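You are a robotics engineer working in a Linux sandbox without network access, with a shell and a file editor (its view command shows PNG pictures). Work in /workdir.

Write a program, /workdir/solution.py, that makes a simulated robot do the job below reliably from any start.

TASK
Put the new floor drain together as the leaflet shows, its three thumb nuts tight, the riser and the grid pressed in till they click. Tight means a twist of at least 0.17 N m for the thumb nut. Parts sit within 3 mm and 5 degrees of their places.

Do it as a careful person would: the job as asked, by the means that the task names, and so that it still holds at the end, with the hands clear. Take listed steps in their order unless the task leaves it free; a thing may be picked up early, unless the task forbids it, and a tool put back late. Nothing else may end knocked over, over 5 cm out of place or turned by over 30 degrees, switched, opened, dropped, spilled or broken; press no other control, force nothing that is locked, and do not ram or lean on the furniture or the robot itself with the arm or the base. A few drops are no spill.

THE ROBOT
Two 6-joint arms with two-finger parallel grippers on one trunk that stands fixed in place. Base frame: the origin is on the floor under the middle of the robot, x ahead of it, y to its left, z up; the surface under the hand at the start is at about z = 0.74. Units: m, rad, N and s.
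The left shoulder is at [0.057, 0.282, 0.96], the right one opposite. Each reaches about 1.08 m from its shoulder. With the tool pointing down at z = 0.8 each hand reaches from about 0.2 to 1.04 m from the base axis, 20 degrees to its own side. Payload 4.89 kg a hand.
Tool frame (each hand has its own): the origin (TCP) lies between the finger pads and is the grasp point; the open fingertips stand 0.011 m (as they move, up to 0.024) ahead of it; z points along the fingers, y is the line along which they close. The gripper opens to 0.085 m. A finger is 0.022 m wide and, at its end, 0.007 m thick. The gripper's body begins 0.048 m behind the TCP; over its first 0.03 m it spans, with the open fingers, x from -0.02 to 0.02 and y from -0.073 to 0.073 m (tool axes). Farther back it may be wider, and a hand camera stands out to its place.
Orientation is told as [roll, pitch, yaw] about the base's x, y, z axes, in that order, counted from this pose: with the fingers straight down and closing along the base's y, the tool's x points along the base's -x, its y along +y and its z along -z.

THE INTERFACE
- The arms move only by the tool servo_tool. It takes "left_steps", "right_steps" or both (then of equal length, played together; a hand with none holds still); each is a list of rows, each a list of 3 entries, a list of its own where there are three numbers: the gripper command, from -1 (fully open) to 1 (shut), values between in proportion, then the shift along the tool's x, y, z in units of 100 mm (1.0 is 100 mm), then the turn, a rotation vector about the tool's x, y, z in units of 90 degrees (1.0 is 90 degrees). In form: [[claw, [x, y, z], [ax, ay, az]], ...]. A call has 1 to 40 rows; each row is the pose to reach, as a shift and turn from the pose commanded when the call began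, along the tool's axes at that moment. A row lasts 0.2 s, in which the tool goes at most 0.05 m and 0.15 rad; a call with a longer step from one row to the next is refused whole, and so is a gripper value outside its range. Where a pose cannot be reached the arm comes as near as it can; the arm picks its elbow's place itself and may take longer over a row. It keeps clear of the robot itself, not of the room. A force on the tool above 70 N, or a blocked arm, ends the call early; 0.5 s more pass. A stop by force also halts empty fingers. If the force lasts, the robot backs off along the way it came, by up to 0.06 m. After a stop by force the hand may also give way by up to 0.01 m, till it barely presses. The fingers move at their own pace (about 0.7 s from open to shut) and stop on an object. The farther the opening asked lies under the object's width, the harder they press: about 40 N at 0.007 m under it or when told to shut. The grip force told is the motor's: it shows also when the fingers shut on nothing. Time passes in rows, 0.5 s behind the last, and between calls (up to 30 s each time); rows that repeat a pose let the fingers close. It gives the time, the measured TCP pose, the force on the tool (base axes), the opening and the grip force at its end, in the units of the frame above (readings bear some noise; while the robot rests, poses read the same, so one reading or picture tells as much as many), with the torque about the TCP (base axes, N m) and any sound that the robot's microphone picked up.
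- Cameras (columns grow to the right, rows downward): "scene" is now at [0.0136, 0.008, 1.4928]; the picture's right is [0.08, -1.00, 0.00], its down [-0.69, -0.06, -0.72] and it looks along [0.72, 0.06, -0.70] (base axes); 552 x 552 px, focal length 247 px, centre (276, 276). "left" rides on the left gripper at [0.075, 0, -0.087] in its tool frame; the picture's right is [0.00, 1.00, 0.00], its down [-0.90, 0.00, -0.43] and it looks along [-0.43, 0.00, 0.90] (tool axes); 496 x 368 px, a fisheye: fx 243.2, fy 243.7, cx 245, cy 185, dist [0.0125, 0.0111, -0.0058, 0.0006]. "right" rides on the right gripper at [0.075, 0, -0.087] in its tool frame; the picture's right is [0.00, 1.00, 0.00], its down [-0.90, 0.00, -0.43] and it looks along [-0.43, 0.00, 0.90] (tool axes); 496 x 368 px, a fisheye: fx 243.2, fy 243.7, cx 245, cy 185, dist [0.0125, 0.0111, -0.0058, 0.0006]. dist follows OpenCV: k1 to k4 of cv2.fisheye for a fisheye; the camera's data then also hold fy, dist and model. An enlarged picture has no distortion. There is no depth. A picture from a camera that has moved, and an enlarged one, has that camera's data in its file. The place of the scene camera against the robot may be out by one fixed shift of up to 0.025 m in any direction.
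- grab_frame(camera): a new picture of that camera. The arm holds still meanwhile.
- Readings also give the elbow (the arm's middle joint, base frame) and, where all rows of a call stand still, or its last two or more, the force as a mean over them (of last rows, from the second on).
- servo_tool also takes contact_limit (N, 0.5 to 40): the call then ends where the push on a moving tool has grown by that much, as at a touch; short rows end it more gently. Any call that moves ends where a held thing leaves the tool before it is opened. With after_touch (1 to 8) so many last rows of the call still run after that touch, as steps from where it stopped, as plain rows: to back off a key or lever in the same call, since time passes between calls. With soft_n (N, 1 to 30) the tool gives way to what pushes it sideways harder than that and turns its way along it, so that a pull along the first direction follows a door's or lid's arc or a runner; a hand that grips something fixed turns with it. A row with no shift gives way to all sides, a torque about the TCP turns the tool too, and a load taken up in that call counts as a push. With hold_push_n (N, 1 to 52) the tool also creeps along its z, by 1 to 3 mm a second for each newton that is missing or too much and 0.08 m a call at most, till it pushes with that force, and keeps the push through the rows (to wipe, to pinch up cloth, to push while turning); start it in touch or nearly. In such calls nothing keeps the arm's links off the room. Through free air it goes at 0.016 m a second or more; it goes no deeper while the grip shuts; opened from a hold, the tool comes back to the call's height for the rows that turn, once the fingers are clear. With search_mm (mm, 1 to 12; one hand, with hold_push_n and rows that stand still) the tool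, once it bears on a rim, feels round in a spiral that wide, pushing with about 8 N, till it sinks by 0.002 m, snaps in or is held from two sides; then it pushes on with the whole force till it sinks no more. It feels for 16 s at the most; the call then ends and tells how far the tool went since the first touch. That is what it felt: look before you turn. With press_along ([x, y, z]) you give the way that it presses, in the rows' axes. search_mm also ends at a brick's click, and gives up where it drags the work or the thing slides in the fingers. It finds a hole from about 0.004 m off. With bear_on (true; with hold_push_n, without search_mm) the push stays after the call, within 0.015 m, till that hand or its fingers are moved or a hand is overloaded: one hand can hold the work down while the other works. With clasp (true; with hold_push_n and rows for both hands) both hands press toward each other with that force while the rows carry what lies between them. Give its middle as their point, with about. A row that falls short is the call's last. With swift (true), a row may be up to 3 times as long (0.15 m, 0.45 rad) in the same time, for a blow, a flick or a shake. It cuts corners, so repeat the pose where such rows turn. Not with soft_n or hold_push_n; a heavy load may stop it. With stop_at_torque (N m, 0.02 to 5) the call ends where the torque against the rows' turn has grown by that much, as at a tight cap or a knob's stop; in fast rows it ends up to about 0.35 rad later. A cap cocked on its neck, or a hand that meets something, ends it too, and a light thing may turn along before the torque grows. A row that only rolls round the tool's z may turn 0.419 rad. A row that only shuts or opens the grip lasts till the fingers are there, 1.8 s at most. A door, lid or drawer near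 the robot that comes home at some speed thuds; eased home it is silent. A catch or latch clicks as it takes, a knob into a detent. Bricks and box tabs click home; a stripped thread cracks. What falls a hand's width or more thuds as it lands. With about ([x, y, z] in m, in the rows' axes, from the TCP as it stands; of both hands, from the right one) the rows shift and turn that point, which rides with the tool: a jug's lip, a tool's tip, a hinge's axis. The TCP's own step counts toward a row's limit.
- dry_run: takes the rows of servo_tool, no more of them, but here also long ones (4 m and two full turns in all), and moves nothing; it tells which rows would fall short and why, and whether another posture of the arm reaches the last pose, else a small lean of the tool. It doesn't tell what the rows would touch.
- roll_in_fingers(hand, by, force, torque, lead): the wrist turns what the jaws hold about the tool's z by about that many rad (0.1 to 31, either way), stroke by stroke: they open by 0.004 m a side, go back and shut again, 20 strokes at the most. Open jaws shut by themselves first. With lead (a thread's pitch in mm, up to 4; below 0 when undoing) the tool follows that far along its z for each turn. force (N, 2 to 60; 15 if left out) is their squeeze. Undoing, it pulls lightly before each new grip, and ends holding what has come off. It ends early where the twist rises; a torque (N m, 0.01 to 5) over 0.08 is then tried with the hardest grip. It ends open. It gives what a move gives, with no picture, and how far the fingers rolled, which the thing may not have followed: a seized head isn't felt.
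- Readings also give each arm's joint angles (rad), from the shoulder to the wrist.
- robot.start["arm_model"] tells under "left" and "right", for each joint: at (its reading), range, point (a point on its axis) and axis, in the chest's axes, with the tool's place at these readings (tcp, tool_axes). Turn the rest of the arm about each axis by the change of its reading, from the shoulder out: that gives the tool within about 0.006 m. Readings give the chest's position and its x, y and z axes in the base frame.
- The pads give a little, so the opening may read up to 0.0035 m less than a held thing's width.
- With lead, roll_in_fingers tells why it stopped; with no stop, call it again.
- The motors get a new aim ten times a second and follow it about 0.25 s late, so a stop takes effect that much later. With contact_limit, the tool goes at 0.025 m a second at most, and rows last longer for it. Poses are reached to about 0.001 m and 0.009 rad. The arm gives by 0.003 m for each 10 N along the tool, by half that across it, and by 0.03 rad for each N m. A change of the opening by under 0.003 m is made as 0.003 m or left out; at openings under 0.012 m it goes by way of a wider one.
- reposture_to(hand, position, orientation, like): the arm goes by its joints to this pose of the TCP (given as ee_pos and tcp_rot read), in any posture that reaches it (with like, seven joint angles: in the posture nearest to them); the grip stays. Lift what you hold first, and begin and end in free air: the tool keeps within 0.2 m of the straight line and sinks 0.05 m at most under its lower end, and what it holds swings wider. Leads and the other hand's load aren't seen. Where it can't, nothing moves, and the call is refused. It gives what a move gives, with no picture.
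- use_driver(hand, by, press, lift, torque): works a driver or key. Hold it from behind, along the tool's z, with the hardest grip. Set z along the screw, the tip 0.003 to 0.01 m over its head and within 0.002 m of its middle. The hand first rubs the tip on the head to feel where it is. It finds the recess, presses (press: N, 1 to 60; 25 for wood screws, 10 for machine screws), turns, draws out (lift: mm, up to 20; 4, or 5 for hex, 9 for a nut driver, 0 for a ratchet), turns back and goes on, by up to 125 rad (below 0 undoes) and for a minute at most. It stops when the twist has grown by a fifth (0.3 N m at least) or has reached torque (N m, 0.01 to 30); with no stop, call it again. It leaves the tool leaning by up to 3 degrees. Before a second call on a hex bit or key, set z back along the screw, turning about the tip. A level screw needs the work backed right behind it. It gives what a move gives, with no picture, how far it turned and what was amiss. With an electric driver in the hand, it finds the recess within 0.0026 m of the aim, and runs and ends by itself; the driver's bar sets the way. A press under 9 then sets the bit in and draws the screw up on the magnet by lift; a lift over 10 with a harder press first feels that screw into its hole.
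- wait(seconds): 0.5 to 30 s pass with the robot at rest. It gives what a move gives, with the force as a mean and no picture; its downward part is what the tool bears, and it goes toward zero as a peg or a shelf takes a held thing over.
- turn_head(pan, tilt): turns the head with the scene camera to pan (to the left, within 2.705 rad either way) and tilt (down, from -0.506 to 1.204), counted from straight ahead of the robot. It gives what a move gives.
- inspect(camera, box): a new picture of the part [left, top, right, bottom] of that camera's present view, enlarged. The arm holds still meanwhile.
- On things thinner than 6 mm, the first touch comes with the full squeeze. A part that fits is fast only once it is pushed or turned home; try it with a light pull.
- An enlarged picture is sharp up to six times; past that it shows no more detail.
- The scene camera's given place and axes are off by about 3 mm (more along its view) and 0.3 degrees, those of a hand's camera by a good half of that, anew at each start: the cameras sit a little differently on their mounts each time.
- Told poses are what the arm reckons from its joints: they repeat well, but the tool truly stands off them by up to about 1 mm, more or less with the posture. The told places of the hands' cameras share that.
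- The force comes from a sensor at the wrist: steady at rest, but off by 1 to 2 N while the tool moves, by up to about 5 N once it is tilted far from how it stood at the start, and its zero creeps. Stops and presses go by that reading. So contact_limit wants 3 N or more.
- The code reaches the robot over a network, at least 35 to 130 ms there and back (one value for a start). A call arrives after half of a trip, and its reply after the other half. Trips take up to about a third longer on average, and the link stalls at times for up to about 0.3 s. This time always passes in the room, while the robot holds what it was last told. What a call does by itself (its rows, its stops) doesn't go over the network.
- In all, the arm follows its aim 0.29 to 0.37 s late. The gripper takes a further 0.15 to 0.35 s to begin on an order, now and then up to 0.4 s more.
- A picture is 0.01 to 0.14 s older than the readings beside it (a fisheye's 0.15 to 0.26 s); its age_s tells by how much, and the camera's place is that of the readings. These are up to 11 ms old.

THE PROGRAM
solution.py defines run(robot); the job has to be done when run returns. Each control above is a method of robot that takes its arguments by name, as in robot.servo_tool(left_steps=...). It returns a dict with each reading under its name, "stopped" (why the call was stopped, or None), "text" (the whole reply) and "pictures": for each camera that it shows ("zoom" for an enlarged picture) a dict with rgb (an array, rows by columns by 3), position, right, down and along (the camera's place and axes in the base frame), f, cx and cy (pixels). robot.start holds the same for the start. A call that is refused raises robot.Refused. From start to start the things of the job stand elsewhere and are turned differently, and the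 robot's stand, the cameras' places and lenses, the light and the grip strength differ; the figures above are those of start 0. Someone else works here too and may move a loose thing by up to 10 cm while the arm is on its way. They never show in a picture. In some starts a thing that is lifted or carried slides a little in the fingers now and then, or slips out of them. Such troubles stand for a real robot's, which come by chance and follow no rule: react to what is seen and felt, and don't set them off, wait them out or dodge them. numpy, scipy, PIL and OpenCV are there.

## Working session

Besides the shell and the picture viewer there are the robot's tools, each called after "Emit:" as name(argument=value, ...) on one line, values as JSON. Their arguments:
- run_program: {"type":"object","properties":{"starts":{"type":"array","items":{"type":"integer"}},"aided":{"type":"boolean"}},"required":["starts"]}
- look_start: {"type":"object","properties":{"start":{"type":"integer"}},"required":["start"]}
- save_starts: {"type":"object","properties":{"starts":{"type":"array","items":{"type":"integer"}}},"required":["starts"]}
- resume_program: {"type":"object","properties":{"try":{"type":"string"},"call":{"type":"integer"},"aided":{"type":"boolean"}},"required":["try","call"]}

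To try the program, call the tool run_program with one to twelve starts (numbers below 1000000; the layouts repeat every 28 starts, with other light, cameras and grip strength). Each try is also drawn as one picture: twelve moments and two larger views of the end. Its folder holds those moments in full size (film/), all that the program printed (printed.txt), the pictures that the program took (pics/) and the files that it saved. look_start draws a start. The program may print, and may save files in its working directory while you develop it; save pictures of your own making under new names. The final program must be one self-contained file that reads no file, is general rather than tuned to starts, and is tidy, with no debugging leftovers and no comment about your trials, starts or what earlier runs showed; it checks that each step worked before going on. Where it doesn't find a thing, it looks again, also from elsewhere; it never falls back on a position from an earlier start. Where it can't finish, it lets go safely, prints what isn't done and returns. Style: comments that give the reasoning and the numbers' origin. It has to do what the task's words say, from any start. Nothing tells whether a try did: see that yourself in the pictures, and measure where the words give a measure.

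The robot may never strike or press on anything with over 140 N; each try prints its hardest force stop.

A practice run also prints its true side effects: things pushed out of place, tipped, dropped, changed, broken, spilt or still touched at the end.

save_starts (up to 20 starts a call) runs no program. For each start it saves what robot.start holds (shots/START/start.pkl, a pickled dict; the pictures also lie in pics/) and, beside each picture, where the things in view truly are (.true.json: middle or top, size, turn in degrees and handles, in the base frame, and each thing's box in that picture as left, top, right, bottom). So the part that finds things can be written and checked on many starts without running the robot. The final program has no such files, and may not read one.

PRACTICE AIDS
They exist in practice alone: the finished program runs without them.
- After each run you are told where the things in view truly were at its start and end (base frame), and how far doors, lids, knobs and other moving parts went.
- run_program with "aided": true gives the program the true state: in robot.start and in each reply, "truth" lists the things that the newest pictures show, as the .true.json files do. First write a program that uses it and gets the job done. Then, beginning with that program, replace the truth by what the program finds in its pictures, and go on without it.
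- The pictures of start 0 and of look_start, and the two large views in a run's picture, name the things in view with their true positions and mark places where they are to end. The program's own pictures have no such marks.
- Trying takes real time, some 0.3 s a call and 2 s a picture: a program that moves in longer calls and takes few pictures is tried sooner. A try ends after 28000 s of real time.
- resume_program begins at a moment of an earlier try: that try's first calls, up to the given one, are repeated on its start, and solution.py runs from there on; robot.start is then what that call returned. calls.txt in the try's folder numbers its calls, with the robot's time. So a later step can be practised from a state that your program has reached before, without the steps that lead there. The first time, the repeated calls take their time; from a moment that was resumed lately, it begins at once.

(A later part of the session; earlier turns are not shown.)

```bash
cd /workdir && cat src/p2_vision.py | head -330
```

```text
# ---------------------------------------------------------------- Seeing

# How far a fit may stray from the pose it starts at: along x, y, z (m) and about them (rad).
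ON_TABLE = (0.01, 0.01, 1e-4, 1e-4, 1e-4, 1e-4)
LEVEL = (0.01, 0.01, 0.002, 1e-4, 1e-4, 1e-4)
ANY_HEIGHT = (0.01, 0.01, 0.01, 1e-4, 1e-4, 1e-4)
IN_HAND = (0.005, 0.005, 0.005, 0.05, 0.05, 1e-4)
ANY_HEADING = (0.01, 0.01, 0.005, 1e-4, 1e-4, 0.4)
ANY_WAY = (0.01, 0.01, 0.01, 0.4, 0.4, 0.4)
GOOD_FIT = 0.5  # the share of an outline that has to lie on edges; a true fit has 0.6 to 1


def covers(part, pose, eye, points, reach=np.inf):
    """Which rays from the eye through the points meet the part, within reach times their length."""
    start = pose.inward(eye)
    way = pose.inward(points) - start
    rise = np.where(np.abs(way[..., 2]) < 1e-9, 1e-9, way[..., 2])
    nearest = -(way[..., :2] @ start[:2]) / np.maximum((way[..., :2] ** 2).sum(-1), 1e-12)

    def radius(t):
        return np.linalg.norm(start[:2] + t[..., None] * way[..., :2], axis=-1)

    hit = np.zeros(points.shape[:-1], bool)
    for inner, outer, low, high in part.tubes:
        first, last = np.sort([(low - start[2]) / rise, (high - start[2]) / rise], axis=0)
        first, last = np.maximum(first, 0), np.minimum(last, reach)
        hit |= ((first <= last) & (radius(np.clip(nearest, first, last)) <= outer)
                & (np.maximum(radius(first), radius(last)) >= inner))
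    return hit


def outline(part, pose, eye):
    """Points of the part's silhouette, with the directions out of it and along it."""
    angles = around(120)
    circles = [(r, h) for inner, outer, low, high in part.tubes for r in (inner, outer) if r
               for h in np.linspace(low, high, 2 + int((high - low) / 0.005))]
    points = pose.outward(np.vstack([r * heading(angles) + h * UP for r, h in circles]))
    along = np.tile(heading(angles + np.pi / 2), (len(circles), 1)) @ pose.R.T
    across = unit(np.cross(points - eye, along))
    before, behind = (covers(part, pose, eye, points + s * across) for s in (-5e-5, 5e-5))
    edge = before != behind
    out = across * np.where(before, 1, -1)[:, None]
    if part is NUT:  # brass that faces down mirrors what it stands on, and shows no colour
        edge &= out[:, 2] > -0.12
    return points[edge], out[edge], along[edge]


class Camera:
    """Where things fall in a hand camera's picture, and what stands before them."""

    def __init__(self, lens, place, tool, opening, screens):
        self.lens, self.place, self.tool, self.opening = lens, place, tool, opening
        self.eye = place.p
        self.screens = list(screens)  # parts that may hide something, with their poses

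    def pixels(self, points):
        lens = self.lens
        x, y, z = np.moveaxis(self.place.inward(points), -1, 0)
        if lens.get('model') == 'fisheye':
            off_axis = np.maximum(np.hypot(x, y), 1e-9)
            angle = np.arctan2(off_axis, z)
            scale = angle * np.polyval([*lens['dist'][::-1], 1], angle ** 2) / off_axis
        else:
            scale = 1 / np.maximum(z, 1e-6)
        return lens['cx'] + lens['f'] * x * scale, lens['cy'] + lens.get('fy', lens['f']) * y * scale

    def shows(self, points):
        """Which points are in the picture, and hidden neither by the hand nor by a screen."""
        u, v = self.pixels(points)
        rows, columns = self.lens['rgb'].shape[:2]
        shown = (u > 2) & (u < columns - 2) & (v > 2) & (v < rows - 2)
        shown &= unit(points - self.eye) @ self.place.z > 0.5  # the fisheye is black past 60 degrees
        # Each ray is tested where it crosses five slices of the gripper: its given sizes, and 2 mm to spare.
        eye, ends, tip = self.tool.inward(self.eye), self.tool.inward(points), fingertip(self.opening)
        for x in (0.02, 0.012, 0.004, -0.004, -0.012):
            share = (eye[0] - x) / np.maximum(eye[0] - ends[..., 0], 1e-6)
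            side = np.abs(eye[1] + share * (ends[..., 1] - eye[1])) - self.opening / 2
            back = tip - (eye[2] + share * (ends[..., 2] - eye[2]))
            finger = (x < 0.02) & (back > -0.002) & (side > -0.002) & (side < np.where(back < 0.016, 0.010, 0.017))
            knuckle = ((back > 0.036) & (side < np.minimum(back - 0.012, 0.075 - self.opening / 2))
                       & ((side > -0.002 - (back - 0.036) * self.opening / 0.1) | (back > tip + 0.045)))
            shown &= ~((share < 1.02) & (finger | knuckle))
        for part, pose in self.screens:
            shown &= ~covers(part, pose, self.eye, points, 0.99)
        return shown


class View(Camera):
    """A picture, and the measurements that can be made in it."""

    def __init__(self, picture, white, offset, tool, opening, screens=()):
        axes = np.transpose([picture['right'], picture['down'], picture['along']])
        super().__init__(picture, Pose(picture['position'] + tool.R @ offset, axes), tool, opening, screens)
        # In logarithms against the table's colour, the light's strength and cast drop out. The blur takes
        # out the grain, and the added 2 % keeps the noise in black from counting as colour.
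        colours = cv2.GaussianBlur(picture['rgb'].astype(np.float32), (0, 0), 0.7)
        self.logs = np.log(colours / np.float32(white) + 0.02)
        self.light = self.logs.mean(2)
        self.tint = self.logs[..., [0, 2]] - self.logs[..., [1]]
        self.glare = np.clip((colours[..., :2].min(2) - 240) / 12, 0, 1)  # red and green nearly at 255
        self.likenesses = {}

    def sample(self, image, points):
        u, v = (np.float32(c - 0.5).reshape(len(points), -1) for c in self.pixels(points))
        values = cv2.remap(image, u, v, cv2.INTER_LINEAR, borderMode=cv2.BORDER_REPLICATE)
        return values.reshape(points.shape[:-1] + image.shape[2:])

    def span(self, length, height=0.0):
        """About how many pixels a length covers at this height over the table."""
        return length * self.lens['f'] / (self.eye[2] - TABLE - height)

    def disc(self, width, height=0.0):
        return cv2.getStructuringElement(cv2.MORPH_ELLIPSE, (int(self.span(width, height)) | 1,) * 2)

    def likeness(self, part):
        """An image that is near 1 where the picture has the part's colour and near 0 on the table."""
        if part not in self.likenesses:
            tint = np.float32(part.tint)
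            size = np.linalg.norm(tint)
            if part.shade:
                like = self.light / np.float32(part.shade)
            elif part is HOLES:  # dark spots in something cream; the disc is wider than one hole
                disc = self.disc(0.014, GRID.seat)
                like = np.clip(2 * cv2.morphologyEx(self.light, cv2.MORPH_BLACKHAT, disc) - 0.4, 0, 1)
                like *= cv2.morphologyEx(self.likeness(GRID), cv2.MORPH_CLOSE, disc).clip(0, 1)
            elif size > 0.2:  # a strong colour is told by its tint alone
                like = np.clip(1 - np.linalg.norm(self.tint - tint, axis=2) / size, 0, 1)
                if part is CUP:  # it casts its colour on the dark walls of the pot
                    like *= np.clip((self.light + 2) / 0.6, 0, 1)
                if part is NUT and self.glare.mean() < 0.25:  # a lamp's image bleaches the brass
                    like = np.maximum(like, self.glare)
            else:  # cream: a little warm and bright, and not the fringe of something much warmer
                warmth = self.tint @ tint / size ** 2
                pale = np.clip((4 - cv2.dilate(warmth, np.ones((5, 5)))) / 1.5, 0, 1)
                like = np.clip(warmth, 0, 1.2) * pale * np.clip(2 * (self.light + 1.3), 0, 1)
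            self.likenesses[part] = like
        return self.likenesses[part]

    def evidence(self, part):
        """The likeness for a blind search: without what is known to have the same colour."""
        like = self.likeness(part)
        if part is SEAL:  # a dark, grey line under 2 cm wide, unlike the pot and the fingers
            like = 2 * cv2.morphologyEx(like, cv2.MORPH_TOPHAT, self.disc(0.02))
            like -= np.clip(np.linalg.norm(self.tint, axis=2) / 0.2 - 1, 0, 2)
        if part is HOLES:
            like = 2.5 * cv2.GaussianBlur(like, (0, 0), self.span(0.003, GRID.seat))
        like = np.clip(like, 0, 1)
        masks = [other.rims(pose) for other, pose in self.screens
                 if other is ROD or (other.tint == part.tint and part is not HOLES)]
        masks += [pose.outward(0.046 * heading(around(24)) + POT.height * UP)
                  for other, pose in self.screens if other is POT and part is SEAL]
        for mask in masks:  # 0.2 speaks neither for the part nor much against it
            cv2.fillConvexPoly(like, cv2.convexHull(np.int32(np.transpose(self.pixels(mask)).clip(-5000, 5000))), 0.2)
        like[[0, -1]] = like[:, [0, -1]] = 0.2
        return cv2.GaussianBlur(like, (0, 0), self.span(0.002))

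    def edges(self, part, pose, search):
        """Looks for the part's edges near its outline.

        Returns a row for each point in sight, and the count of those that are not. A row holds how the
        point moves outward with the pose (six numbers), how far out the edge lies, how clear that is
        (0 to 1), how far it was looked for, and the size of a pixel there.
        """
        pixel = np.linalg.norm(pose.p - self.eye) / self.lens['f']
        width = max(search, 4 * pixel)
        points, out, along = outline(part, pose, self.eye)
        shown = self.shows(points + 3 * pixel * out) & self.shows(points - pixel * out)
        if part is CUP:  # deep in the pot, it is too dark to show its colour
            shown &= self.sample(self.light, points - 0.0015 * out) > -1.5
        if not shown.any():
            return np.zeros((0, 10)), len(shown)
        points, out, along = points[shown], out[shown], along[shown]
        offsets, gap = np.linspace(-1.5 * width, 1.5 * width, 61, retstep=True)
        lines = points[:, None] + offsets[:, None] * out[:, None]
        like = self.likeness(part)  # averaged over five pixels along the edge, against the grain
        profile = np.mean([self.sample(like, lines + s * pixel * along[:, None]) for s in range(-2, 3)], 0)
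        blur = max(pixel, width / 12) / gap
        drop = -3 * blur * gaussian_filter1d(profile, blur, order=1, mode='nearest')
        if part.shade and pixel < 0.0007:
            # A grey part may be lighter than its own shadow: close up, sharpness counts more than sign.
            sharp = drop - gaussian_filter1d(drop, 4 * blur, mode='nearest')
            drop = 2.5 * np.maximum(sharp, -0.6 * sharp)
        # Of several edges the nearer counts more; a parabola places it between the samples.
        best = np.argmax(drop * np.exp(-0.5 * (offsets / width) ** 2), 1).clip(1, 59)
        before, peak, after = (drop[np.arange(len(best)), best + k] for k in (-1, 0, 1))
        between = (before - after) / np.minimum(2 * (before - 2 * peak + after), -1e-9)
        return np.column_stack([out, np.cross(points - pose.p, out), offsets[best] + gap * between.clip(-1, 1),
                                np.clip(peak / 0.4, 0, 1), np.tile([width, pixel], (len(best), 1))]), np.sum(~shown)

    def is_grey(self, part, pose):
        """Whether the picture is without colour where a grey part would be; coloured parts have tints over 0.5."""
        wall = pose.outward(part.grips[0].radius * heading(around(36)) + part.face[2] * UP)
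        shown = self.shows(wall)
        grey = np.linalg.norm(self.sample(self.tint, wall) - part.tint, axis=1) < 0.25
        return np.sum(grey & shown) >= 0.7 * np.sum(shown)

    def bore(self, nut):
        """Whether a nut's dark bore shows where it should: 1 if so, -1 if not, 0 if neither end is in sight."""
        facing = unit(self.eye - NUT.middle(nut)) @ nut.z
        end = NUT.height * UP * (facing > 0)
        # The bore's radius is 3 mm and the collar's 8 mm, so these circles stay on hole and face.
        hole, face = (nut.outward(end + radius * heading(around(12))) for radius in (0.001, 0.0055))
        darker = np.mean(self.sample(self.light, face) - self.sample(self.light, hole))
        return np.clip(darker / 0.3 - 1, -1, 1) * np.clip(2 * abs(facing) - 0.3, 0, 1) * self.shows(face).mean()

    def find(self, part, middle, reach):
        """Places at the middle's height and within reach of it where the part seems to stand upright."""
        inner, outer, height = part.face
        cell = 0.003 if reach > 0.3 else 0.002  # about two pixels, from afar and from near
        span = np.arange(-reach - outer - 0.01, reach + outer + 0.01, cell)
        grid = middle + np.dstack([*np.meshgrid(span, span), np.full((len(span),) * 2, height)])
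        like = self.likeness(part)
        if part.shade:
            like = like - np.clip(np.linalg.norm(self.tint, axis=2) / 0.2 - 1, 0, 1)
        shown = np.float32(self.shows(grid))
        like = self.sample(like, grid) * shown
        # On this map from above, the part's face has to stand out from a 9 mm band round it.
        half = int((outer + 0.009) / cell)
        radius = np.hypot(*np.mgrid[-half:half + 1, -half:half + 1]) * cell
        means, enough = [], apart(grid, middle) < reach
        for zone in ((radius >= inner) & (radius < outer), (radius > outer) & (radius <= half * cell)):
            kernel = np.float32(zone / zone.sum())
            share = cv2.filter2D(shown, -1, kernel)
            means.append(cv2.filter2D(like, -1, kernel) / np.maximum(share, 1e-3))
            enough &= share > 0.4  # of the zone is in sight
        score = (means[0] - means[1]) * enough
        places = []
        while len(places) < 8 and score.max() > 0.25:
            peak = grid[np.unravel_index(score.argmax(), score.shape)]
            places.append(Pose(peak - height * UP))
            score[apart(grid, peak) < 0.018] = 0  # two nuts, the smallest parts, can't stand this close
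        return places

    def pin_strength(self, tops, pose, radius, length):
        """How clearly a round pin or hole, along the pose's z, shows with its top at each place."""
        side = unit(np.cross(tops - self.eye, pose.z))[:, None]
        depths = np.arange(0.002, length, 0.002)[:, None]
        rim = np.broadcast_to(heading(around(16)) @ pose.R.T, (len(tops), 16, 3))
        out = np.hstack([rim, *(np.repeat(s * side, len(depths), 1) for s in (1, -1))])
        points = tops[:, None] + radius * out - np.vstack([np.zeros((16, 1)), depths, depths]) * pose.z
        step = self.sample(self.logs, points + 0.0005 * out) - self.sample(self.logs, points - 0.0005 * out)
        return np.mean(np.tanh(np.linalg.norm(step, axis=2) / 0.4) * self.shows(points), 1)

    def align_pins(self, pose, pins, within=np.pi / 3):
        """The pose, turned till pins or holes show at its stud places, and how clearly they do.

        Each pin is the angle of its stud place, the height of its top, its radius and its length.
        """
        angles = np.arange(-within, within, 0.0035)  # steps of 0.2 mm on the studs' circle
        strength = sum(self.pin_strength(pose.outward(STUD_CIRCLE * heading(angles + stud) + top * UP), pose, *size)
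                       for stud, top, *size in pins)
        strength = gaussian_filter1d(strength, 1.5, mode='nearest')
        return pose.spun(angles[strength.argmax()]), strength.max() - np.median(strength)

    def align_holes(self, ring):
        """The clamp ring's pose, turned till its stud places lie on its 7 mm holes."""
        return self.align_pins(ring, [(stud, RING.height, 0.0035, 0) for stud in STUDS])[0]

    def align_bars(self, grid):
        """The grid's pose, turned till its x runs along a bar."""
        span = np.arange(-0.035, 0.035, 0.0005)
        x, y = np.meshgrid(span, span)
        points = grid.outward(np.dstack([x, y, np.full_like(x, 0.0048)]))
        slope_y, slope_x = np.gradient(cv2.GaussianBlur(self.sample(self.light, points), (0, 0), 1))
        # The bars show between the knob and the rim, from 22 to 34 mm out.
        slope = (slope_x + 1j * slope_y)[(np.abs(np.hypot(x, y) - 0.028) < 0.006) & self.shows(points)]
        # The bars' edges face four ways, which add up once their angles are taken four times.
        return grid.spun(np.angle(np.sum(slope ** 4 / (np.abs(slope) ** 2 + 1e-9))) / 4)

    def align(self, part, pose):
        """The pose, turned the right way round if that matters for the part."""
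        return self.align_holes(pose) if part is RING else self.align_bars(pose) if part is GRID else pose

    def outlet_edges(self, pot, covering):
        """How sharp an edge there is (0 to 1) at each point in sight of the outlet's outline; shadows have none."""
        points, out, _ = outline(OUTLET, pot * OUTLET_PLACE, self.eye)
        camera = Camera(self.lens, self.place, self.tool, self.opening, covering)
        shown = camera.shows(points + 0.002 * out) & camera.shows(points - 0.002 * out)
        light = self.sample(self.light, points[:, None] + np.linspace(-0.004, 0.004, 17)[:, None] * out[:, None])[shown]
        sharp = 2 * (light[:, 3:-1] - light[:, 1:-3]) - (light[:, 4:] - light[:, :-4])
        return np.minimum(np.abs(sharp).max(1) / 0.25, 1)


def fit(views, part, pose, spread, search=0.008):
    """Moves the pose till the part's outline lies on its edges; returns it and the share that does."""
    prior, moved = 1 / np.array(spread) ** 2, np.zeros(6)
    for narrowing in (1, 1, 0.5, 0.25, 0.12, 0):  # the search closes in, down to four pixels
        rows, hidden = zip(*(view.edges(part, pose, search * narrowing) for view in views))
        rows, hidden = np.vstack(rows), sum(hidden)
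        if len(rows) < max(12, 0.25 * hidden):
            return pose, 0.0
        slope, (found, trust, width, pixel) = rows[:, :6], rows[:, 6:].T
        step = np.zeros(6)
        for share in (1, 0.5, 0.3, 0.2, 0.15, 0.15):  # edges that disagree with the rest lose their weight
            scale = np.maximum(share * width, pixel)
            weight = trust / (1 + ((found - slope @ step) / scale) ** 2) ** 2 / (3 * scale) ** 2
            weighted = slope.T * weight
            step = np.linalg.solve(weighted @ slope + np.diag(prior), weighted @ found - prior * moved)
        moved += step
        pose = Pose(pose.p + step[:3], turn(step[3:]) @ pose.R)
    if part in (POT, SEAL) and not all(view.is_grey(part, pose) for view in views):
        return pose, 0.0
    # An edge agrees within a pixel and a half. Hidden points count a little against the fit, as they prove nothing.
    agree = np.sum(trust * (np.abs(found - slope @ step) < np.maximum(1.5 * pixel, 0.0005)))
    return pose, agree / (len(rows) + 0.25 * hidden)


def search(views, part, box):
    """Poses, any way up, that lay the part's body on its colour and a halo round it off that; the best first.

    The box gives the least and the greatest x and y. 6000 random poses through places of the right
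    colour are scored, and the best 120 climb by ever smaller random steps. The seed is fixed, so the
    same pictures give the same answer.
    """
    random = np.random.default_rng(0)
    count = 24 if part in (SEAL, RING, HOLES) else 12
    body = np.vstack([max(outer - 0.003, (inner + outer) / 2) * heading(around(count) + share)
                      + (low + share * (high - low) - part.height / 2) * UP
                      for inner, outer, low, high in part.tubes for share in (0.25, 0.75)])
    halo = np.vstack([radius * heading(around(count)) + ((low + high) / 2 - part.height / 2) * UP
                      for inner, outer, low, high in part.tubes
                      for radius in (outer + 0.006, inner - 0.006)[:1 + (part in (SEAL, RING))]])
    if part is HOLES:
        body, halo = (np.vstack([inner * heading(around(count)), outer * heading(around(count) + np.pi / count)])
                      for inner, outer in ((0.022, 0.031), (0.006, 0.042)))
    maps = [view.evidence(part) for view in views]
    solids = tubes_of([screen for screen in views[0].screens if screen[0] is POT])
```

Emit:
run_program(starts=[172,173,174,175,176,177,178,179,180,181,182,183], aided=false)

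```text
start 172: the program ran to its end; ended at 661 s after 347 calls; force stops 0; side effects: none; picture: runs/045_start172/film.png
truly, at the start (base frame, m): drain pot middle [0.769, -0.06, 0.777], turned -90.0 degrees; trap cup middle [0.62, -0.099, 0.762], turned -9.0 degrees; flange seal middle [0.858, -0.304, 0.754], turned -63.0 degrees; clamp ring middle [0.838, 0.232, 0.756], turned -90.0 degrees; hair sieve middle [0.922, -0.061, 0.754], turned -101.0 degrees; thumb nut middle [0.685, 0.072, 0.748], turned 156.0 degrees; thumb nut middle [0.625, -0.167, 0.748], turned 101.0 degrees; thumb nut middle [0.646, 0.005, 0.748], turned -21.0 degrees; drain riser middle [0.679, -0.272, 0.782], turned -127.0 degrees; drain grid middle [0.672, -0.461, 0.748], turned 147.0 degrees; ring rest middle [0.838, 0.232, 0.746], turned -90.0 degrees; seal rest middle [0.858, -0.304, 0.746], turned -63.0 degrees
truly, at the end (base frame, m): drain pot middle [0.77, -0.06, 0.777], turned -97.0 degrees; trap cup middle [0.759, -0.059, 0.766], turned 35.0 degrees; flange seal middle [0.759, -0.059, 0.798], turned -60.0 degrees; clamp ring middle [0.759, -0.059, 0.805], turned -97.0 degrees; hair sieve middle [0.76, -0.058, 0.82], turned -117.0 degrees; thumb nut middle [0.797, -0.007, 0.817], turned -119.0 degrees; thumb nut middle [0.785, -0.117, 0.817], turned -127.0 degrees; thumb nut middle [0.696, -0.051, 0.817], turned 81.0 degrees; drain riser middle [0.759, -0.059, 0.8], turned -155.0 degrees; drain grid middle [0.759, -0.059, 0.846], turned 174.0 degrees; seal rest middle [0.858, -0.304, 0.746], turned -63.0 degrees; ring rest middle [0.838, 0.232, 0.746], turned -90.0 degrees
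A thumb nut is tight, at 0.29 N m.
A thumb nut is tight, at 0.34 N m.
A thumb nut is tight, at 0.26 N m.
The riser has clicked in.
The grid has clicked in.
The drain is put together.

start 173: the program ran to its end; ended at 808 s after 398 calls; force stops 0; side effects: none; picture: runs/045_start173/film.png
truly, at the start (base frame, m): drain pot middle [0.856, 0.016, 0.777], turned -99.0 degrees; trap cup middle [0.73, 0.193, 0.762], turned -118.0 degrees; flange seal middle [0.887, -0.174, 0.754], turned -98.0 degrees; clamp ring middle [0.741, 0.347, 0.756], turned -88.0 degrees; hair sieve middle [0.879, 0.306, 0.754], turned -4.0 degrees; thumb nut middle [0.613, 0.299, 0.748], turned -27.0 degrees; thumb nut middle [0.65, 0.202, 0.748], turned -32.0 degrees; thumb nut middle [0.689, -0.004, 0.748], turned 19.0 degrees; drain riser middle [0.697, -0.29, 0.782], turned 85.0 degrees; drain grid middle [0.678, -0.137, 0.748], turned 81.0 degrees; ring rest middle [0.741, 0.347, 0.746], turned -88.0 degrees
truly, at the end (base frame, m): drain pot middle [0.848, 0.008, 0.777], turned -106.0 degrees; trap cup middle [0.838, 0.011, 0.766], turned -125.0 degrees; clamp ring middle [0.837, 0.011, 0.805], turned -107.0 degrees; hair sieve middle [0.837, 0.011, 0.82], turned -20.0 degrees; thumb nut middle [0.883, 0.055, 0.817], turned 51.0 degrees; thumb nut middle [0.776, 0.028, 0.817], turned 99.0 degrees; thumb nut middle [0.853, -0.051, 0.817], turned 151.0 degrees; drain riser middle [0.837, 0.011, 0.8], turned 69.0 degrees; drain grid middle [0.837, 0.011, 0.846], turned 75.0 degrees; ring rest middle [0.741, 0.347, 0.746], turned -88.0 degrees
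Looking afresh: the thumb nut is not where it was.
Looking afresh: the thumb nut is not where it was last seen.
A thumb nut is tight, at 0.29 N m.
A thumb nut is tight, at 0.29 N m.
A thumb nut is tight, at 0.32 N m.
The riser has clicked in.
The grid has clicked in.
The drain is put together.

start 174: the program ran to its end; ended at 769 s after 393 calls; force stops 0; side effects: none; picture: runs/045_start174/film.png
truly, at the start (base frame, m): drain pot middle [0.793, 0.091, 0.777], turned 86.0 degrees; trap cup middle [0.701, 0.256, 0.762], turned -44.0 degrees; flange seal middle [0.884, -0.123, 0.754], turned -71.0 degrees; clamp ring middle [0.706, 0.4, 0.756], turned -94.0 degrees; hair sieve middle [0.915, 0.267, 0.754], turned 57.0 degrees; thumb nut middle [0.827, 0.291, 0.748], turned -12.0 degrees; thumb nut middle [0.954, 0.174, 0.748], turned -142.0 degrees; thumb nut middle [0.609, 0.145, 0.748], turned -156.0 degrees; drain riser middle [0.698, -0.15, 0.782], turned 21.0 degrees; drain grid middle [0.695, -0.304, 0.748], turned 159.0 degrees; ring rest middle [0.706, 0.4, 0.746], turned -94.0 degrees
truly, at the end (base frame, m): drain pot middle [0.787, 0.094, 0.777], turned 85.0 degrees; trap cup middle [0.798, 0.093, 0.766], turned -50.0 degrees; flange seal middle [0.798, 0.093, 0.798], turned -67.0 degrees; clamp ring middle [0.798, 0.093, 0.805], turned -156.0 degrees; hair sieve middle [0.798, 0.093, 0.82], turned 42.0 degrees; thumb nut middle [0.771, 0.151, 0.817], turned 94.0 degrees; thumb nut middle [0.862, 0.087, 0.817], turned -165.0 degrees; thumb nut middle [0.761, 0.041, 0.817], turned -53.0 degrees; drain riser middle [0.798, 0.093, 0.8], turned 36.0 degrees; drain grid middle [0.798, 0.093, 0.846], turned 175.0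 degrees; ring rest middle [0.706, 0.4, 0.746], turned -94.0 degrees
A thumb nut is tight, at 0.28 N m.
A thumb nut is tight, at 0.27 N m.
A thumb nut is tight, at 0.30 N m.
The riser has clicked in.
The grid has clicked in.
The drain is put together.

start 175: the program ran to its end; ended at 940 s after 495 calls; force stops 0; side effects: none; picture: runs/045_start175/film.png
truly, at the start (base frame, m): drain pot middle [0.833, -0.098, 0.777], turned -84.0 degrees; trap cup middle [0.674, -0.035, 0.762], turned 23.0 degrees; flange seal middle [0.874, -0.272, 0.754], turned -98.0 degrees; clamp ring middle [0.738, 0.269, 0.756], turned -88.0 degrees; hair sieve middle [0.934, 0.13, 0.754], turned 76.0 degrees; thumb nut middle [0.674, -0.24, 0.748], turned 48.0 degrees; thumb nut middle [0.723, 0.056, 0.748], turned -39.0 degrees; thumb nut middle [0.981, -0.076, 0.748], turned -121.0 degrees; drain riser middle [0.965, -0.429, 0.782], turned 137.0 degrees; drain grid middle [0.747, -0.479, 0.748], turned -14.0 degrees; ring rest middle [0.738, 0.269, 0.746], turned -88.0 degrees
truly, at the end (base frame, m): drain pot middle [0.814, -0.08, 0.777], turned -93.0 degrees; trap cup middle [0.803, -0.079, 0.766], turned 15.0 degrees; clamp ring middle [0.802, -0.08, 0.805], turned -93.0 degrees; hair sieve middle [0.803, -0.079, 0.82], turned 64.0 degrees; thumb nut middle [0.738, -0.077, 0.817], turned -157.0 degrees; thumb nut middle [0.837, -0.026, 0.817], turned 24.0 degrees; thumb nut middle [0.832, -0.137, 0.817], turned -55.0 degrees; drain riser middle [0.802, -0.08, 0.8], turned 163.0 degrees; drain grid middle [0.802, -0.08, 0.846], turned 4.0 degrees; ring rest middle [0.738, 0.269, 0.746], turned -88.0 degrees; seal rest middle [0.874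, -0.272, 0.746], turned -98.0 degrees
Looking afresh: the seal slipped out of the fingers.
Looking afresh: the clamp ring slipped out of the fingers.
Looking afresh: the thumb nut slipped out of the fingers.
A thumb nut is tight, at 0.29 N m.
A thumb nut is tight, at 0.28 N m.
A thumb nut is tight, at 0.28 N m.
The riser has clicked in.
The grid has clicked in.
The drain is put together.

start 176: the program ran to its end; ended at 929 s after 471 calls; force stops 0; side effects: none; picture: runs/045_start176/film.png
truly, at the start (base frame, m): drain pot middle [0.81, -0.091, 0.777], turned -90.0 degrees; trap cup middle [1.042, 0.132, 0.762], turned -101.0 degrees; flange seal middle [0.903, -0.307, 0.754], turned -87.0 degrees; clamp ring middle [0.776, 0.218, 0.756], turned -58.0 degrees; hair sieve middle [0.982, -0.055, 0.754], turned -32.0 degrees; thumb nut middle [0.672, -0.148, 0.748], turned -163.0 degrees; thumb nut middle [0.882, 0.031, 0.748], turned 149.0 degrees; thumb nut middle [0.798, 0.051, 0.748], turned -6.0 degrees; drain riser middle [0.747, -0.284, 0.782], turned -10.0 degrees; drain grid middle [0.802, -0.45, 0.748], turned -33.0 degrees; seal rest middle [0.903, -0.307, 0.746], turned -87.0 degrees; ring rest middle [0.776, 0.218, 0.746], turned -58.0 degrees
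truly, at the end (base frame, m): drain pot middle [0.811, -0.09, 0.777], turned -96.0 degrees; trap cup middle [0.8, -0.088, 0.766], turned -147.0 degrees; clamp ring middle [0.8, -0.089, 0.805], turned 25.0 degrees; hair sieve middle [0.8, -0.089, 0.82], turned 104.0 degrees; thumb nut middle [0.736, -0.083, 0.817], turned -28.0 degrees; thumb nut middle [0.826, -0.147, 0.817], turned 106.0 degrees; thumb nut middle [0.837, -0.037, 0.817], turned 74.0 degrees; drain riser middle [0.8, -0.089, 0.8], turned -32.0 degrees; drain grid middle [0.8, -0.089, 0.846], turned -5.0 degrees; ring rest middle [0.776, 0.218, 0.746], turned -58.0 degrees
Looking afresh: the thumb nut is not where it was.
Looking afresh: the thumb nut is not where it was last seen.
Looking afresh: the fingers missed the thumb nut.
A thumb nut is tight, at 0.27 N m.
A thumb nut is tight, at 0.28 N m.
A thumb nut is tight, at 0.28 N m.
The riser has clicked in.
The grid has clicked in.
The drain is put together.

start 177: the program ran to its end; ended at 851 s after 440 calls; force stops 0; side effects: none; picture: runs/045_start177/film.png
truly, at the start (base frame, m): drain pot middle [0.764, 0.026, 0.777], turned -175.0 degrees; trap cup middle [0.914, 0.086, 0.762], turned 9.0 degrees; flange seal middle [0.858, -0.255, 0.754], turned -110.0 degrees; clamp ring middle [0.674, 0.28, 0.756], turned -82.0 degrees; hair sieve middle [0.945, 0.234, 0.754], turned -63.0 degrees; thumb nut middle [0.639, 0.127, 0.748], turned 162.0 degrees; thumb nut middle [0.651, -0.118, 0.748], turned 101.0 degrees; thumb nut middle [0.708, -0.121, 0.748], turned 8.0 degrees; drain riser middle [0.702, -0.212, 0.782], turned -1.0 degrees; drain grid middle [0.75, -0.474, 0.748], turned 67.0 degrees;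 ring rest middle [0.674, 0.28, 0.746], turned -82.0 degrees; seal rest middle [0.858, -0.255, 0.746], turned -110.0 degrees
truly, at the end (base frame, m): drain pot middle [0.764, 0.029, 0.777], turned 180.0 degrees; trap cup middle [0.764, 0.04, 0.766], turned 12.0 degrees; clamp ring middle [0.764, 0.04, 0.805], turned -60.0 degrees; hair sieve middle [0.764, 0.04, 0.82], turned -84.0 degrees; thumb nut middle [0.764, 0.104, 0.817], turned -20.0 degrees; thumb nut middle [0.819, 0.008, 0.817], turned -12.0 degrees; thumb nut middle [0.708, 0.008, 0.817], turned -144.0 degrees; drain riser middle [0.764, 0.04, 0.8], turned 7.0 degrees; drain grid middle [0.764, 0.04, 0.846], turned 88.0 degrees; ring rest middle [0.674, 0.28, 0.746], turned -82.0 degrees; seal rest middle [0.858, -0.256, 0.746], turned -110.0 degrees
A thumb nut is tight, at 0.31 N m.
Looking afresh: a nut does not come tight.
A thumb nut is tight, at 0.35 N m.
A thumb nut is tight, at 0.30 N m.
The riser has clicked in.
Looking afresh: the fingers missed the sieve.
The grid has clicked in.
The drain is put together.

start 178: the program ran to its end; ended at 592 s after 329 calls; force stops 5, the hardest at 80 N; side effects: drain nut1 on the floor; picture: runs/045_start178/film.png
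truly, at the start (base frame, m): drain pot middle [0.864, 0.024, 0.777], turned -106.0 degrees; trap cup middle [1.025, 0.047, 0.762], turned -126.0 degrees; flange seal middle [0.926, -0.192, 0.754], turned -70.0 degrees; clamp ring middle [0.833, 0.353, 0.756], turned -111.0 degrees; hair sieve middle [0.803, 0.186, 0.754], turned -167.0 degrees; thumb nut middle [0.691, 0.194, 0.748], turned -78.0 degrees; thumb nut middle [0.721, -0.005, 0.748], turned 46.0 degrees; thumb nut middle [0.785, -0.209, 0.748], turned 95.0 degrees; drain riser middle [0.958, -0.412, 0.782], turned -131.0 degrees; drain grid middle [0.773, -0.363, 0.748], turned 18.0 degrees; seal rest middle [0.926, -0.192, 0.746], turned -70.0 degrees
truly, at the end (base frame, m): drain pot middle [0.809, -0.041, 0.777], turned -91.0 degrees; trap cup middle [0.798, -0.041, 0.766], turned -106.0 degrees; clamp ring middle [0.797, -0.041, 0.805], turned -90.0 degrees; hair sieve middle [0.803, 0.186, 0.754], turned -167.0 degrees; thumb nut middle [0.734, -0.039, 0.821], turned 134.0 degrees; thumb nut middle [0.828, -0.097, 0.821], turned -131.0 degrees; drain riser middle [0.958, -0.412, 0.782], turned -131.0 degrees; drain grid middle [0.773, -0.363, 0.748], turned 18.0 degrees; ring rest middle [0.833, 0.353, 0.746], turned -111.0 degrees
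Looking afresh: the trap cup slipped out of the fingers.
Looking afresh: the thumb nut slipped out of the fingers.
Looking afresh: the left hand was stopped: stopped in row 1 (left hand): the held thing left the tool; the commanded pose is now the measured one.
Looking afresh: the thumb nut is not where it was last seen.
Looking afresh: the thumb nut is not where it was last seen.
Looking afresh: the thumb nut is not where it was last seen.
Looking afresh: the pot is not where it was.
Looking afresh: the left hand was stopped: stopped in row 2 (left hand): the force on the tool passed its limit at 70 N (the readings are from after the stop); the commanded pose is now the measured one.
Looking afresh: the left hand was stopped: stopped in row 1 (left hand): the force on the tool passed its limit at 77 N (the readings are from after the stop); the commanded pose is now the measured one.
Looking afresh: the left hand was stopped: stopped in row 1 (left hand): the force on the tool passed its limit at 79 N (the readings are from after the stop); the commanded pose is now the measured one.
Looking afresh: the left hand was stopped: stopped in row 1 (left hand): the force on the tool passed its limit at 78 N (the readings are from after the stop); the commanded pose is now the measured one.
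Not done: start a thumb nut, tighten a thumb nut, tighten a thumb nut, tighten a thumb nut, fit the riser, press the riser in, fit the sieve, press the grid in.

start 179: the program ran to its end; ended at 671 s after 344 calls; force stops 0; side effects: none; picture: runs/045_start179/film.png
truly, at the start (base frame, m): drain pot middle [0.745, 0.033, 0.777], turned -92.0 degrees; trap cup middle [0.713, 0.156, 0.762], turned -92.0 degrees; flange seal middle [0.89, -0.156, 0.754], turned -128.0 degrees; clamp ring middle [0.764, 0.299, 0.756], turned -100.0 degrees; hair sieve middle [0.927, 0.122, 0.754], turned 60.0 degrees; thumb nut middle [0.608, -0.113, 0.748], turned -174.0 degrees; thumb nut middle [0.62, -0.019, 0.748], turned 90.0 degrees; thumb nut middle [0.717, -0.16, 0.748], turned -134.0 degrees; drain riser middle [0.691, -0.29, 0.782], turned 7.0 degrees; drain grid middle [0.856, -0.405, 0.748], turned 65.0 degrees; ring rest middle [0.764, 0.299, 0.746], turned -100.0 degrees
truly, at the end (base frame, m): drain pot middle [0.748, 0.031, 0.777], turned -100.0 degrees; trap cup middle [0.737, 0.034, 0.766], turned -41.0 degrees; flange seal middle [0.737, 0.033, 0.798], turned -147.0 degrees; clamp ring middle [0.737, 0.033, 0.805], turned -101.0 degrees; hair sieve middle [0.737, 0.034, 0.82], turned 60.0 degrees; thumb nut middle [0.778, 0.082, 0.817], turned -60.0 degrees; thumb nut middle [0.674, 0.045, 0.817], turned -135.0 degrees; thumb nut middle [0.758, -0.027, 0.817], turned 16.0 degrees; drain riser middle [0.737, 0.033, 0.8], turned 87.0 degrees; drain grid middle [0.737, 0.033, 0.846], turned 80.0 degrees; ring rest middle [0.764, 0.299, 0.746], turned -100.0 degrees
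A thumb nut is tight, at 0.26 N m.
A thumb nut is tight, at 0.27 N m.
A thumb nut is tight, at 0.29 N m.
The riser has clicked in.
The grid has clicked in.
The drain is put together.

start 180: the program ran to its end; ended at 911 s after 440 calls; force stops 0; side effects: none; picture: runs/045_start180/film.png
truly, at the start (base frame, m): drain pot middle [0.737, 0.104, 0.777], turned -94.0 degrees; trap cup middle [0.94, 0.089, 0.762], turned -35.0 degrees; flange seal middle [0.875, -0.225, 0.754], turned -117.0 degrees; clamp ring middle [0.741, 0.309, 0.756], turned -91.0 degrees; hair sieve middle [0.952, -0.087, 0.754], turned -179.0 degrees; thumb nut middle [0.608, 0.168, 0.748], turned -15.0 degrees; thumb nut middle [0.869, 0.331, 0.748], turned 77.0 degrees; thumb nut middle [0.664, -0.082, 0.748], turned 72.0 degrees; drain riser middle [0.674, -0.242, 0.782], turned 176.0 degrees; drain grid middle [0.79, -0.39, 0.748], turned 114.0 degrees; ring rest middle [0.741, 0.309, 0.746], turned -91.0 degrees; seal rest middle [0.875, -0.225, 0.746], turned -117.0 degrees
truly, at the end (base frame, m): drain pot middle [0.735, 0.105, 0.777], turned -100.0 degrees; trap cup middle [0.724, 0.108, 0.766], turned 17.0 degrees; flange seal middle [0.725, 0.108, 0.798], turned -136.0 degrees; clamp ring middle [0.724, 0.107, 0.805], turned -100.0 degrees; hair sieve middle [0.725, 0.107, 0.82], turned -170.0 degrees; thumb nut middle [0.661, 0.119, 0.817], turned -107.0 degrees; thumb nut middle [0.766, 0.156, 0.817], turned -170.0 degrees; thumb nut middle [0.746, 0.047, 0.817], turned -163.0 degrees; drain riser middle [0.724, 0.107, 0.8], turned -113.0 degrees; drain grid middle [0.724, 0.107, 0.846], turned 169.0 degrees; ring rest middle [0.741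, 0.309, 0.746], turned -91.0 degrees
Looking afresh: the fingers missed the trap cup.
A thumb nut is tight, at 0.26 N m.
A thumb nut is tight, at 0.28 N m.
A thumb nut is tight, at 0.29 N m.
The riser has clicked in.
The grid has clicked in.
The drain is put together.

start 181: the program ran to its end; ended at 736 s after 370 calls; force stops 0; side effects: none; picture: runs/045_start181/film.png
truly, at the start (base frame, m): drain pot middle [0.751, 0.034, 0.777], turned -95.0 degrees; trap cup middle [0.895, 0.012, 0.762], turned 104.0 degrees; flange seal middle [0.869, -0.207, 0.754], turned -71.0 degrees; clamp ring middle [0.769, 0.267, 0.756], turned -98.0 degrees; hair sieve middle [0.972, 0.223, 0.754], turned -16.0 degrees; thumb nut middle [0.626, 0.193, 0.748], turned -72.0 degrees; thumb nut middle [0.611, -0.045, 0.748], turned 0.0 degrees; thumb nut middle [0.693, -0.162, 0.748], turned 49.0 degrees; drain riser middle [0.709, -0.282, 0.782], turned 178.0 degrees; drain grid middle [0.761, -0.484, 0.748], turned 103.0 degrees; ring rest middle [0.769, 0.267, 0.746], turned -98.0 degrees; seal rest middle [0.869, -0.207, 0.746], turned -71.0 degrees
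truly, at the end (base frame, m): drain pot middle [0.759, 0.03, 0.777], turned -105.0 degrees; trap cup middle [0.749, 0.033, 0.766], turned 48.0 degrees; flange seal middle [0.749, 0.033, 0.798], turned -96.0 degrees; clamp ring middle [0.749, 0.033, 0.805], turned -105.0 degrees; hair sieve middle [0.749, 0.033, 0.82], turned -30.0 degrees; thumb nut middle [0.793, 0.078, 0.817], turned 1.0 degrees; thumb nut middle [0.687, 0.049, 0.817], turned 148.0 degrees; thumb nut middle [0.766, -0.029, 0.817], turned -162.0 degrees; drain riser middle [0.749, 0.033, 0.8], turned -118.0 degrees; drain grid middle [0.749, 0.033, 0.846], turned 165.0 degrees; ring rest middle [0.769, 0.267, 0.746], turned -98.0 degrees
A thumb nut is tight, at 0.31 N m.
A thumb nut is tight, at 0.26 N m.
A thumb nut is tight, at 0.28 N m.
The riser has clicked in.
The grid has clicked in.
The drain is put together.

start 182: the program ran to its end; ended at 808 s after 405 calls; force stops 0; side effects: none; picture: runs/045_start182/film.png
truly, at the start (base frame, m): drain pot middle [0.818, -0.11, 0.777], turned 10.0 degrees; trap cup middle [0.967, -0.136, 0.762], turned -12.0 degrees; flange seal middle [0.91, -0.298, 0.754], turned -92.0 degrees; clamp ring middle [0.843, 0.224, 0.756], turned -109.0 degrees; hair sieve middle [0.974, 0.013, 0.754], turned -4.0 degrees; thumb nut middle [0.675, 0.057, 0.748], turned -53.0 degrees; thumb nut middle [0.66, -0.182, 0.748], turned 134.0 degrees; thumb nut middle [0.687, 0.154, 0.748], turned -145.0 degrees; drain riser middle [0.67, -0.365, 0.782], turned -15.0 degrees; drain grid middle [0.961, -0.495, 0.748], turned 69.0 degrees; ring rest middle [0.843, 0.224, 0.746], turned -109.0 degrees
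truly, at the end (base frame, m): drain pot middle [0.787, -0.102, 0.777], turned -13.0 degrees; trap cup middle [0.784, -0.112, 0.766], turned -68.0 degrees; flange seal middle [0.785, -0.112, 0.798], turned -125.0 degrees; clamp ring middle [0.784, -0.113, 0.805], turned -133.0 degrees; hair sieve middle [0.784, -0.113, 0.82], turned -16.0 degrees; thumb nut middle [0.845, -0.094, 0.817], turned 40.0 degrees; thumb nut middle [0.737, -0.069, 0.817], turned -123.0 degrees; thumb nut middle [0.769, -0.175, 0.817], turned -32.0 degrees; drain riser middle [0.784, -0.113, 0.8], turned 42.0 degrees; drain grid middle [0.784, -0.113, 0.846], turned 77.0 degrees; ring rest middle [0.844, 0.224, 0.746], turned -109.0 degrees
A thumb nut is tight, at 0.27 N m.
A thumb nut is tight, at 0.26 N m.
A thumb nut is tight, at 0.29 N m.
The riser has clicked in.
The grid has clicked in.
The drain is put together.

start 183: the program ran to its end; ended at 716 s after 361 calls; force stops 0; side effects: none; picture: runs/045_start183/film.png
truly, at the start (base frame, m): drain pot middle [0.675, -0.074, 0.777], turned -1.0 degrees; trap cup middle [0.627, 0.34, 0.762], turned -82.0 degrees; flange seal middle [0.755, -0.246, 0.754], turned -87.0 degrees; clamp ring middle [0.751, 0.291, 0.756], turned -88.0 degrees; hair sieve middle [0.961, 0.189, 0.754], turned 177.0 degrees; thumb nut middle [0.89, 0.089, 0.748], turned 124.0 degrees; thumb nut middle [0.705, 0.135, 0.748], turned 146.0 degrees; thumb nut middle [0.769, 0.146, 0.748], turned 121.0 degrees; drain riser middle [0.844, -0.03, 0.782], turned -148.0 degrees; drain grid middle [0.718, -0.48, 0.748], turned 52.0 degrees; seal rest middle [0.755, -0.246, 0.746], turned -87.0 degrees; ring rest middle [0.751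, 0.291, 0.746], turned -88.0 degrees
truly, at the end (base frame, m): drain pot middle [0.673, -0.07, 0.777], turned -8.0 degrees; trap cup middle [0.672, -0.081, 0.766], turned -120.0 degrees; flange seal middle [0.672, -0.08, 0.798], turned -55.0 degrees; clamp ring middle [0.672, -0.081, 0.805], turned -129.0 degrees; hair sieve middle [0.673, -0.081, 0.82], turned 159.0 degrees; thumb nut middle [0.663, -0.144, 0.817], turned -105.0 degrees; thumb nut middle [0.731, -0.057, 0.817], turned -107.0 degrees; thumb nut middle [0.621, -0.041, 0.817], turned -148.0 degrees; drain riser middle [0.672, -0.081, 0.8], turned -125.0 degrees; drain grid middle [0.672, -0.081, 0.846], turned 83.0 degrees; ring rest middle [0.751, 0.291, 0.746], turned -88.0 degrees; seal rest middle [0.756, -0.246, 0.746], turned -87.0 degrees
A thumb nut is tight, at 0.26 N m.
A thumb nut is tight, at 0.26 N m.
A thumb nut is tight, at 0.30 N m.
The riser has clicked in.
The grid has clicked in.
The drain is put together.
```

View /workdir/runs/045_start178/film.png

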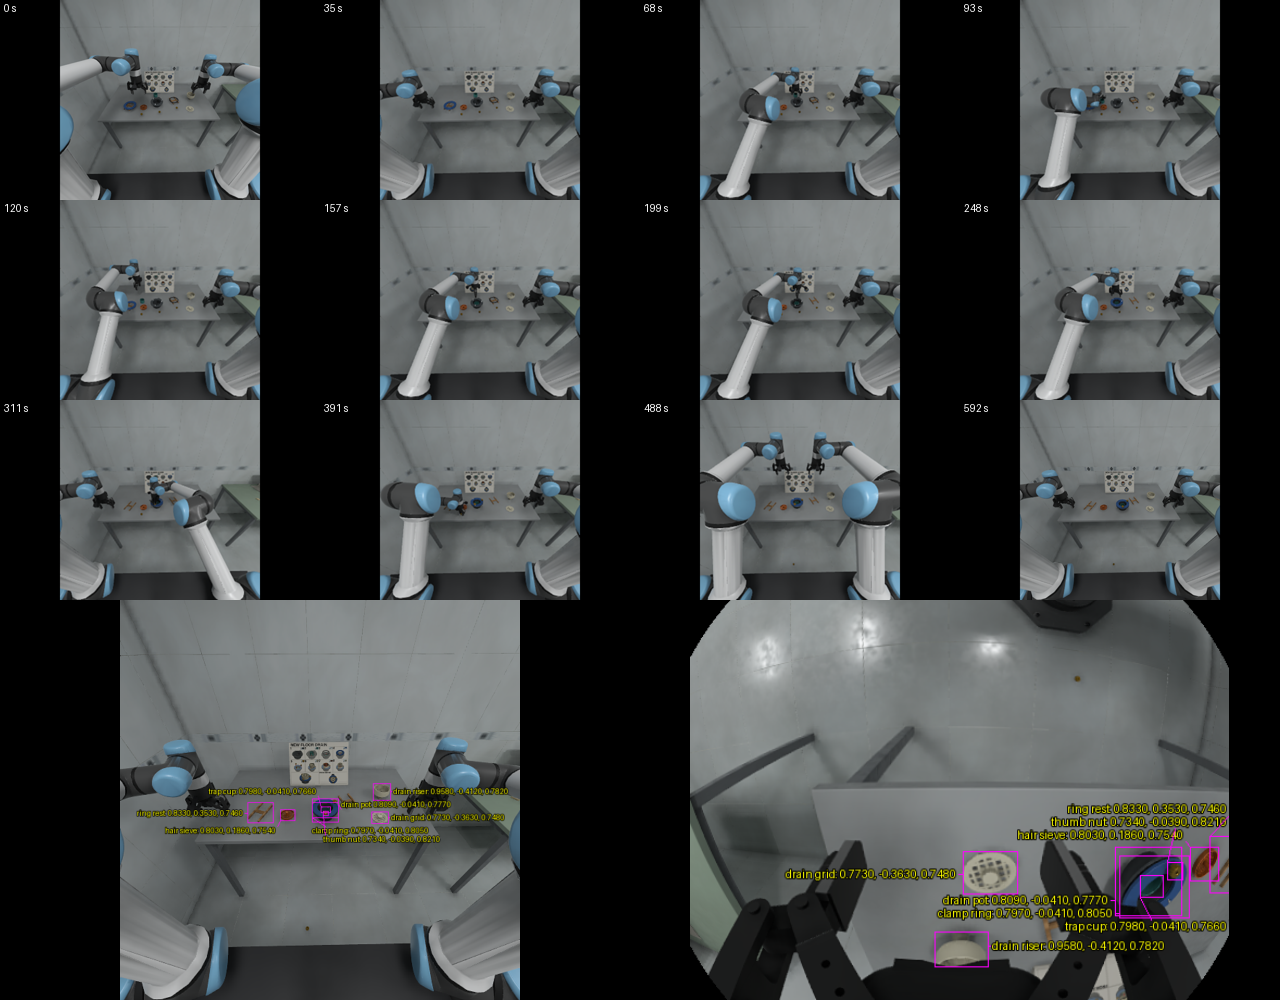

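```bash
cd /workdir/runs/045_start178 && ls && ls pics | wc -l && sed -n '150,335p' calls.txt | cut -c1-170
```

```text
calls.txt
film
film.png
pics
printed.txt
solution.py
206
150 265.9 s servo_tool
151 268.1 s servo_tool
152 269.2 s servo_tool
153 270.4 s servo_tool
154 272.9 s servo_tool
155 274.7 s servo_tool
156 276.0 s servo_tool
157 277.0 s servo_tool
158 279.3 s servo_tool
159 282.8 s servo_tool
160 287.4 s servo_tool
161 287.5 s inspect
162 289.5 s servo_tool
163 291.5 s servo_tool
164 293.2 s servo_tool
165 293.3 s inspect
166 294.5 s servo_tool
167 295.6 s servo_tool
168 296.6 s servo_tool
169 297.5 s servo_tool
170 298.7 s servo_tool
171 301.0 s servo_tool
172 301.1 s inspect
173 301.2 s inspect
174 303.4 s servo_tool
175 304.9 s servo_tool
176 306.4 s servo_tool
177 311.1 s servo_tool
178 312.6 s servo_tool
179 313.6 s servo_tool
180 317.6 s servo_tool
181 323.8 s servo_tool
182 325.1 s servo_tool
183 326.1 s servo_tool
184 331.0 s servo_tool
185 331.1 s inspect
186 331.3 s inspect
187 336.6 s servo_tool
188 336.8 s inspect
189 338.7 s servo_tool
190 341.5 s servo_tool
191 343.0 s servo_tool
192 343.1 s inspect
193 344.5 s servo_tool
194 345.9 s servo_tool
195 347.1 s servo_tool
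196 348.2 s servo_tool
197 348.4 s inspect
198 348.5 s inspect
199 349.8 s servo_tool
200 351.3 s servo_tool
201 352.6 s servo_tool
202 358.3 s servo_tool
203 359.9 s servo_tool
204 360.9 s servo_tool
205 365.0 s servo_tool
206 370.8 s servo_tool
207 372.1 s servo_tool
208 373.0 s servo_tool
209 378.1 s servo_tool
210 378.2 s inspect
211 378.5 s inspect
212 382.9 s servo_tool
213 387.3 s servo_tool
214 387.4 s inspect
215 389.6 s servo_tool
216 391.5 s servo_tool
217 392.8 s servo_tool
218 392.9 s inspect
219 394.2 s servo_tool
220 395.1 s servo_tool
221 396.3 s servo_tool
222 396.7 s servo_tool
223 398.0 s servo_tool
224 399.2 s servo_tool
225 403.3 s servo_tool
226 405.8 s servo_tool
227 408.1 s servo_tool
228 408.2 s grab_frame
229 409.7 s servo_tool
230 409.9 s grab_frame
231 410.0 s grab_frame
232 411.4 s servo_tool
233 411.5 s grab_frame
234 414.8 s servo_tool
235 418.3 s servo_tool
236 418.5 s inspect
237 423.7 s servo_tool
238 425.4 s servo_tool
239 425.6 s inspect
240 429.1 s servo_tool
241 429.2 s inspect
242 440.2 s servo_tool
243 442.8 s servo_tool
244 445.3 s servo_tool
245 445.4 s grab_frame
246 446.8 s servo_tool
247 446.9 s grab_frame
248 447.0 s grab_frame
249 448.4 s servo_tool
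250 448.4 s grab_frame
251 453.0 s servo_tool
252 456.5 s servo_tool
253 456.6 s inspect
254 461.8 s servo_tool
255 463.7 s servo_tool
256 463.8 s inspect
257 467.3 s servo_tool
258 467.6 s inspect
259 479.6 s servo_tool
260 482.5 s servo_tool
261 485.3 s servo_tool
262 485.4 s grab_frame
263 486.8 s servo_tool
264 486.9 s grab_frame
265 487.0 s grab_frame
266 488.4 s servo_tool
267 488.5 s grab_frame
268 493.3 s servo_tool
269 496.6 s servo_tool
270 496.8 s inspect
271 501.9 s servo_tool
272 503.6 s servo_tool
273 503.8 s inspect
274 507.3 s servo_tool
275 507.4 s inspect
276 519.5 s servo_tool
277 522.7 s servo_tool
278 525.1 s servo_tool
279 525.2 s grab_frame
280 526.5 s servo_tool
281 526.6 s grab_frame
282 526.8 s grab_frame
283 528.1 s servo_tool
284 528.2 s grab_frame
285 532.6 s servo_tool
286 536.1 s servo_tool
287 536.2 s inspect
288 541.4 s servo_tool
289 543.1 s servo_tool
290 543.3 s inspect
291 546.8 s servo_tool
292 547.0 s inspect
293 550.9 s servo_tool
294 551.0 s inspect
295 557.5 s servo_tool
296 557.6 s inspect
297 559.4 s servo_tool
298 561.3 s servo_tool
299 562.7 s servo_tool
300 562.8 s inspect
301 564.1 s servo_tool
302 565.3 s servo_tool
303 566.6 s servo_tool
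304 566.7 s inspect
305 566.9 s inspect
306 567.0 s grab_frame
307 568.8 s servo_tool
308 568.9 s inspect
309 569.1 s inspect
310 569.3 s grab_frame
311 571.3 s servo_tool
312 571.4 s inspect
313 571.6 s inspect
314 571.7 s grab_frame
315 573.0 s servo_tool
316 574.9 s servo_tool
317 576.1 s servo_tool
318 577.1 s servo_tool
319 578.2 s servo_tool
320 579.3 s servo_tool
321 580.4 s servo_tool
322 581.4 s servo_tool
323 582.5 s servo_tool
324 583.5 s servo_tool
325 584.6 s servo_tool
326 585.6 s servo_tool
327 587.0 s servo_tool
328 588.3 s servo_tool
329 591.6 s servo_tool
```

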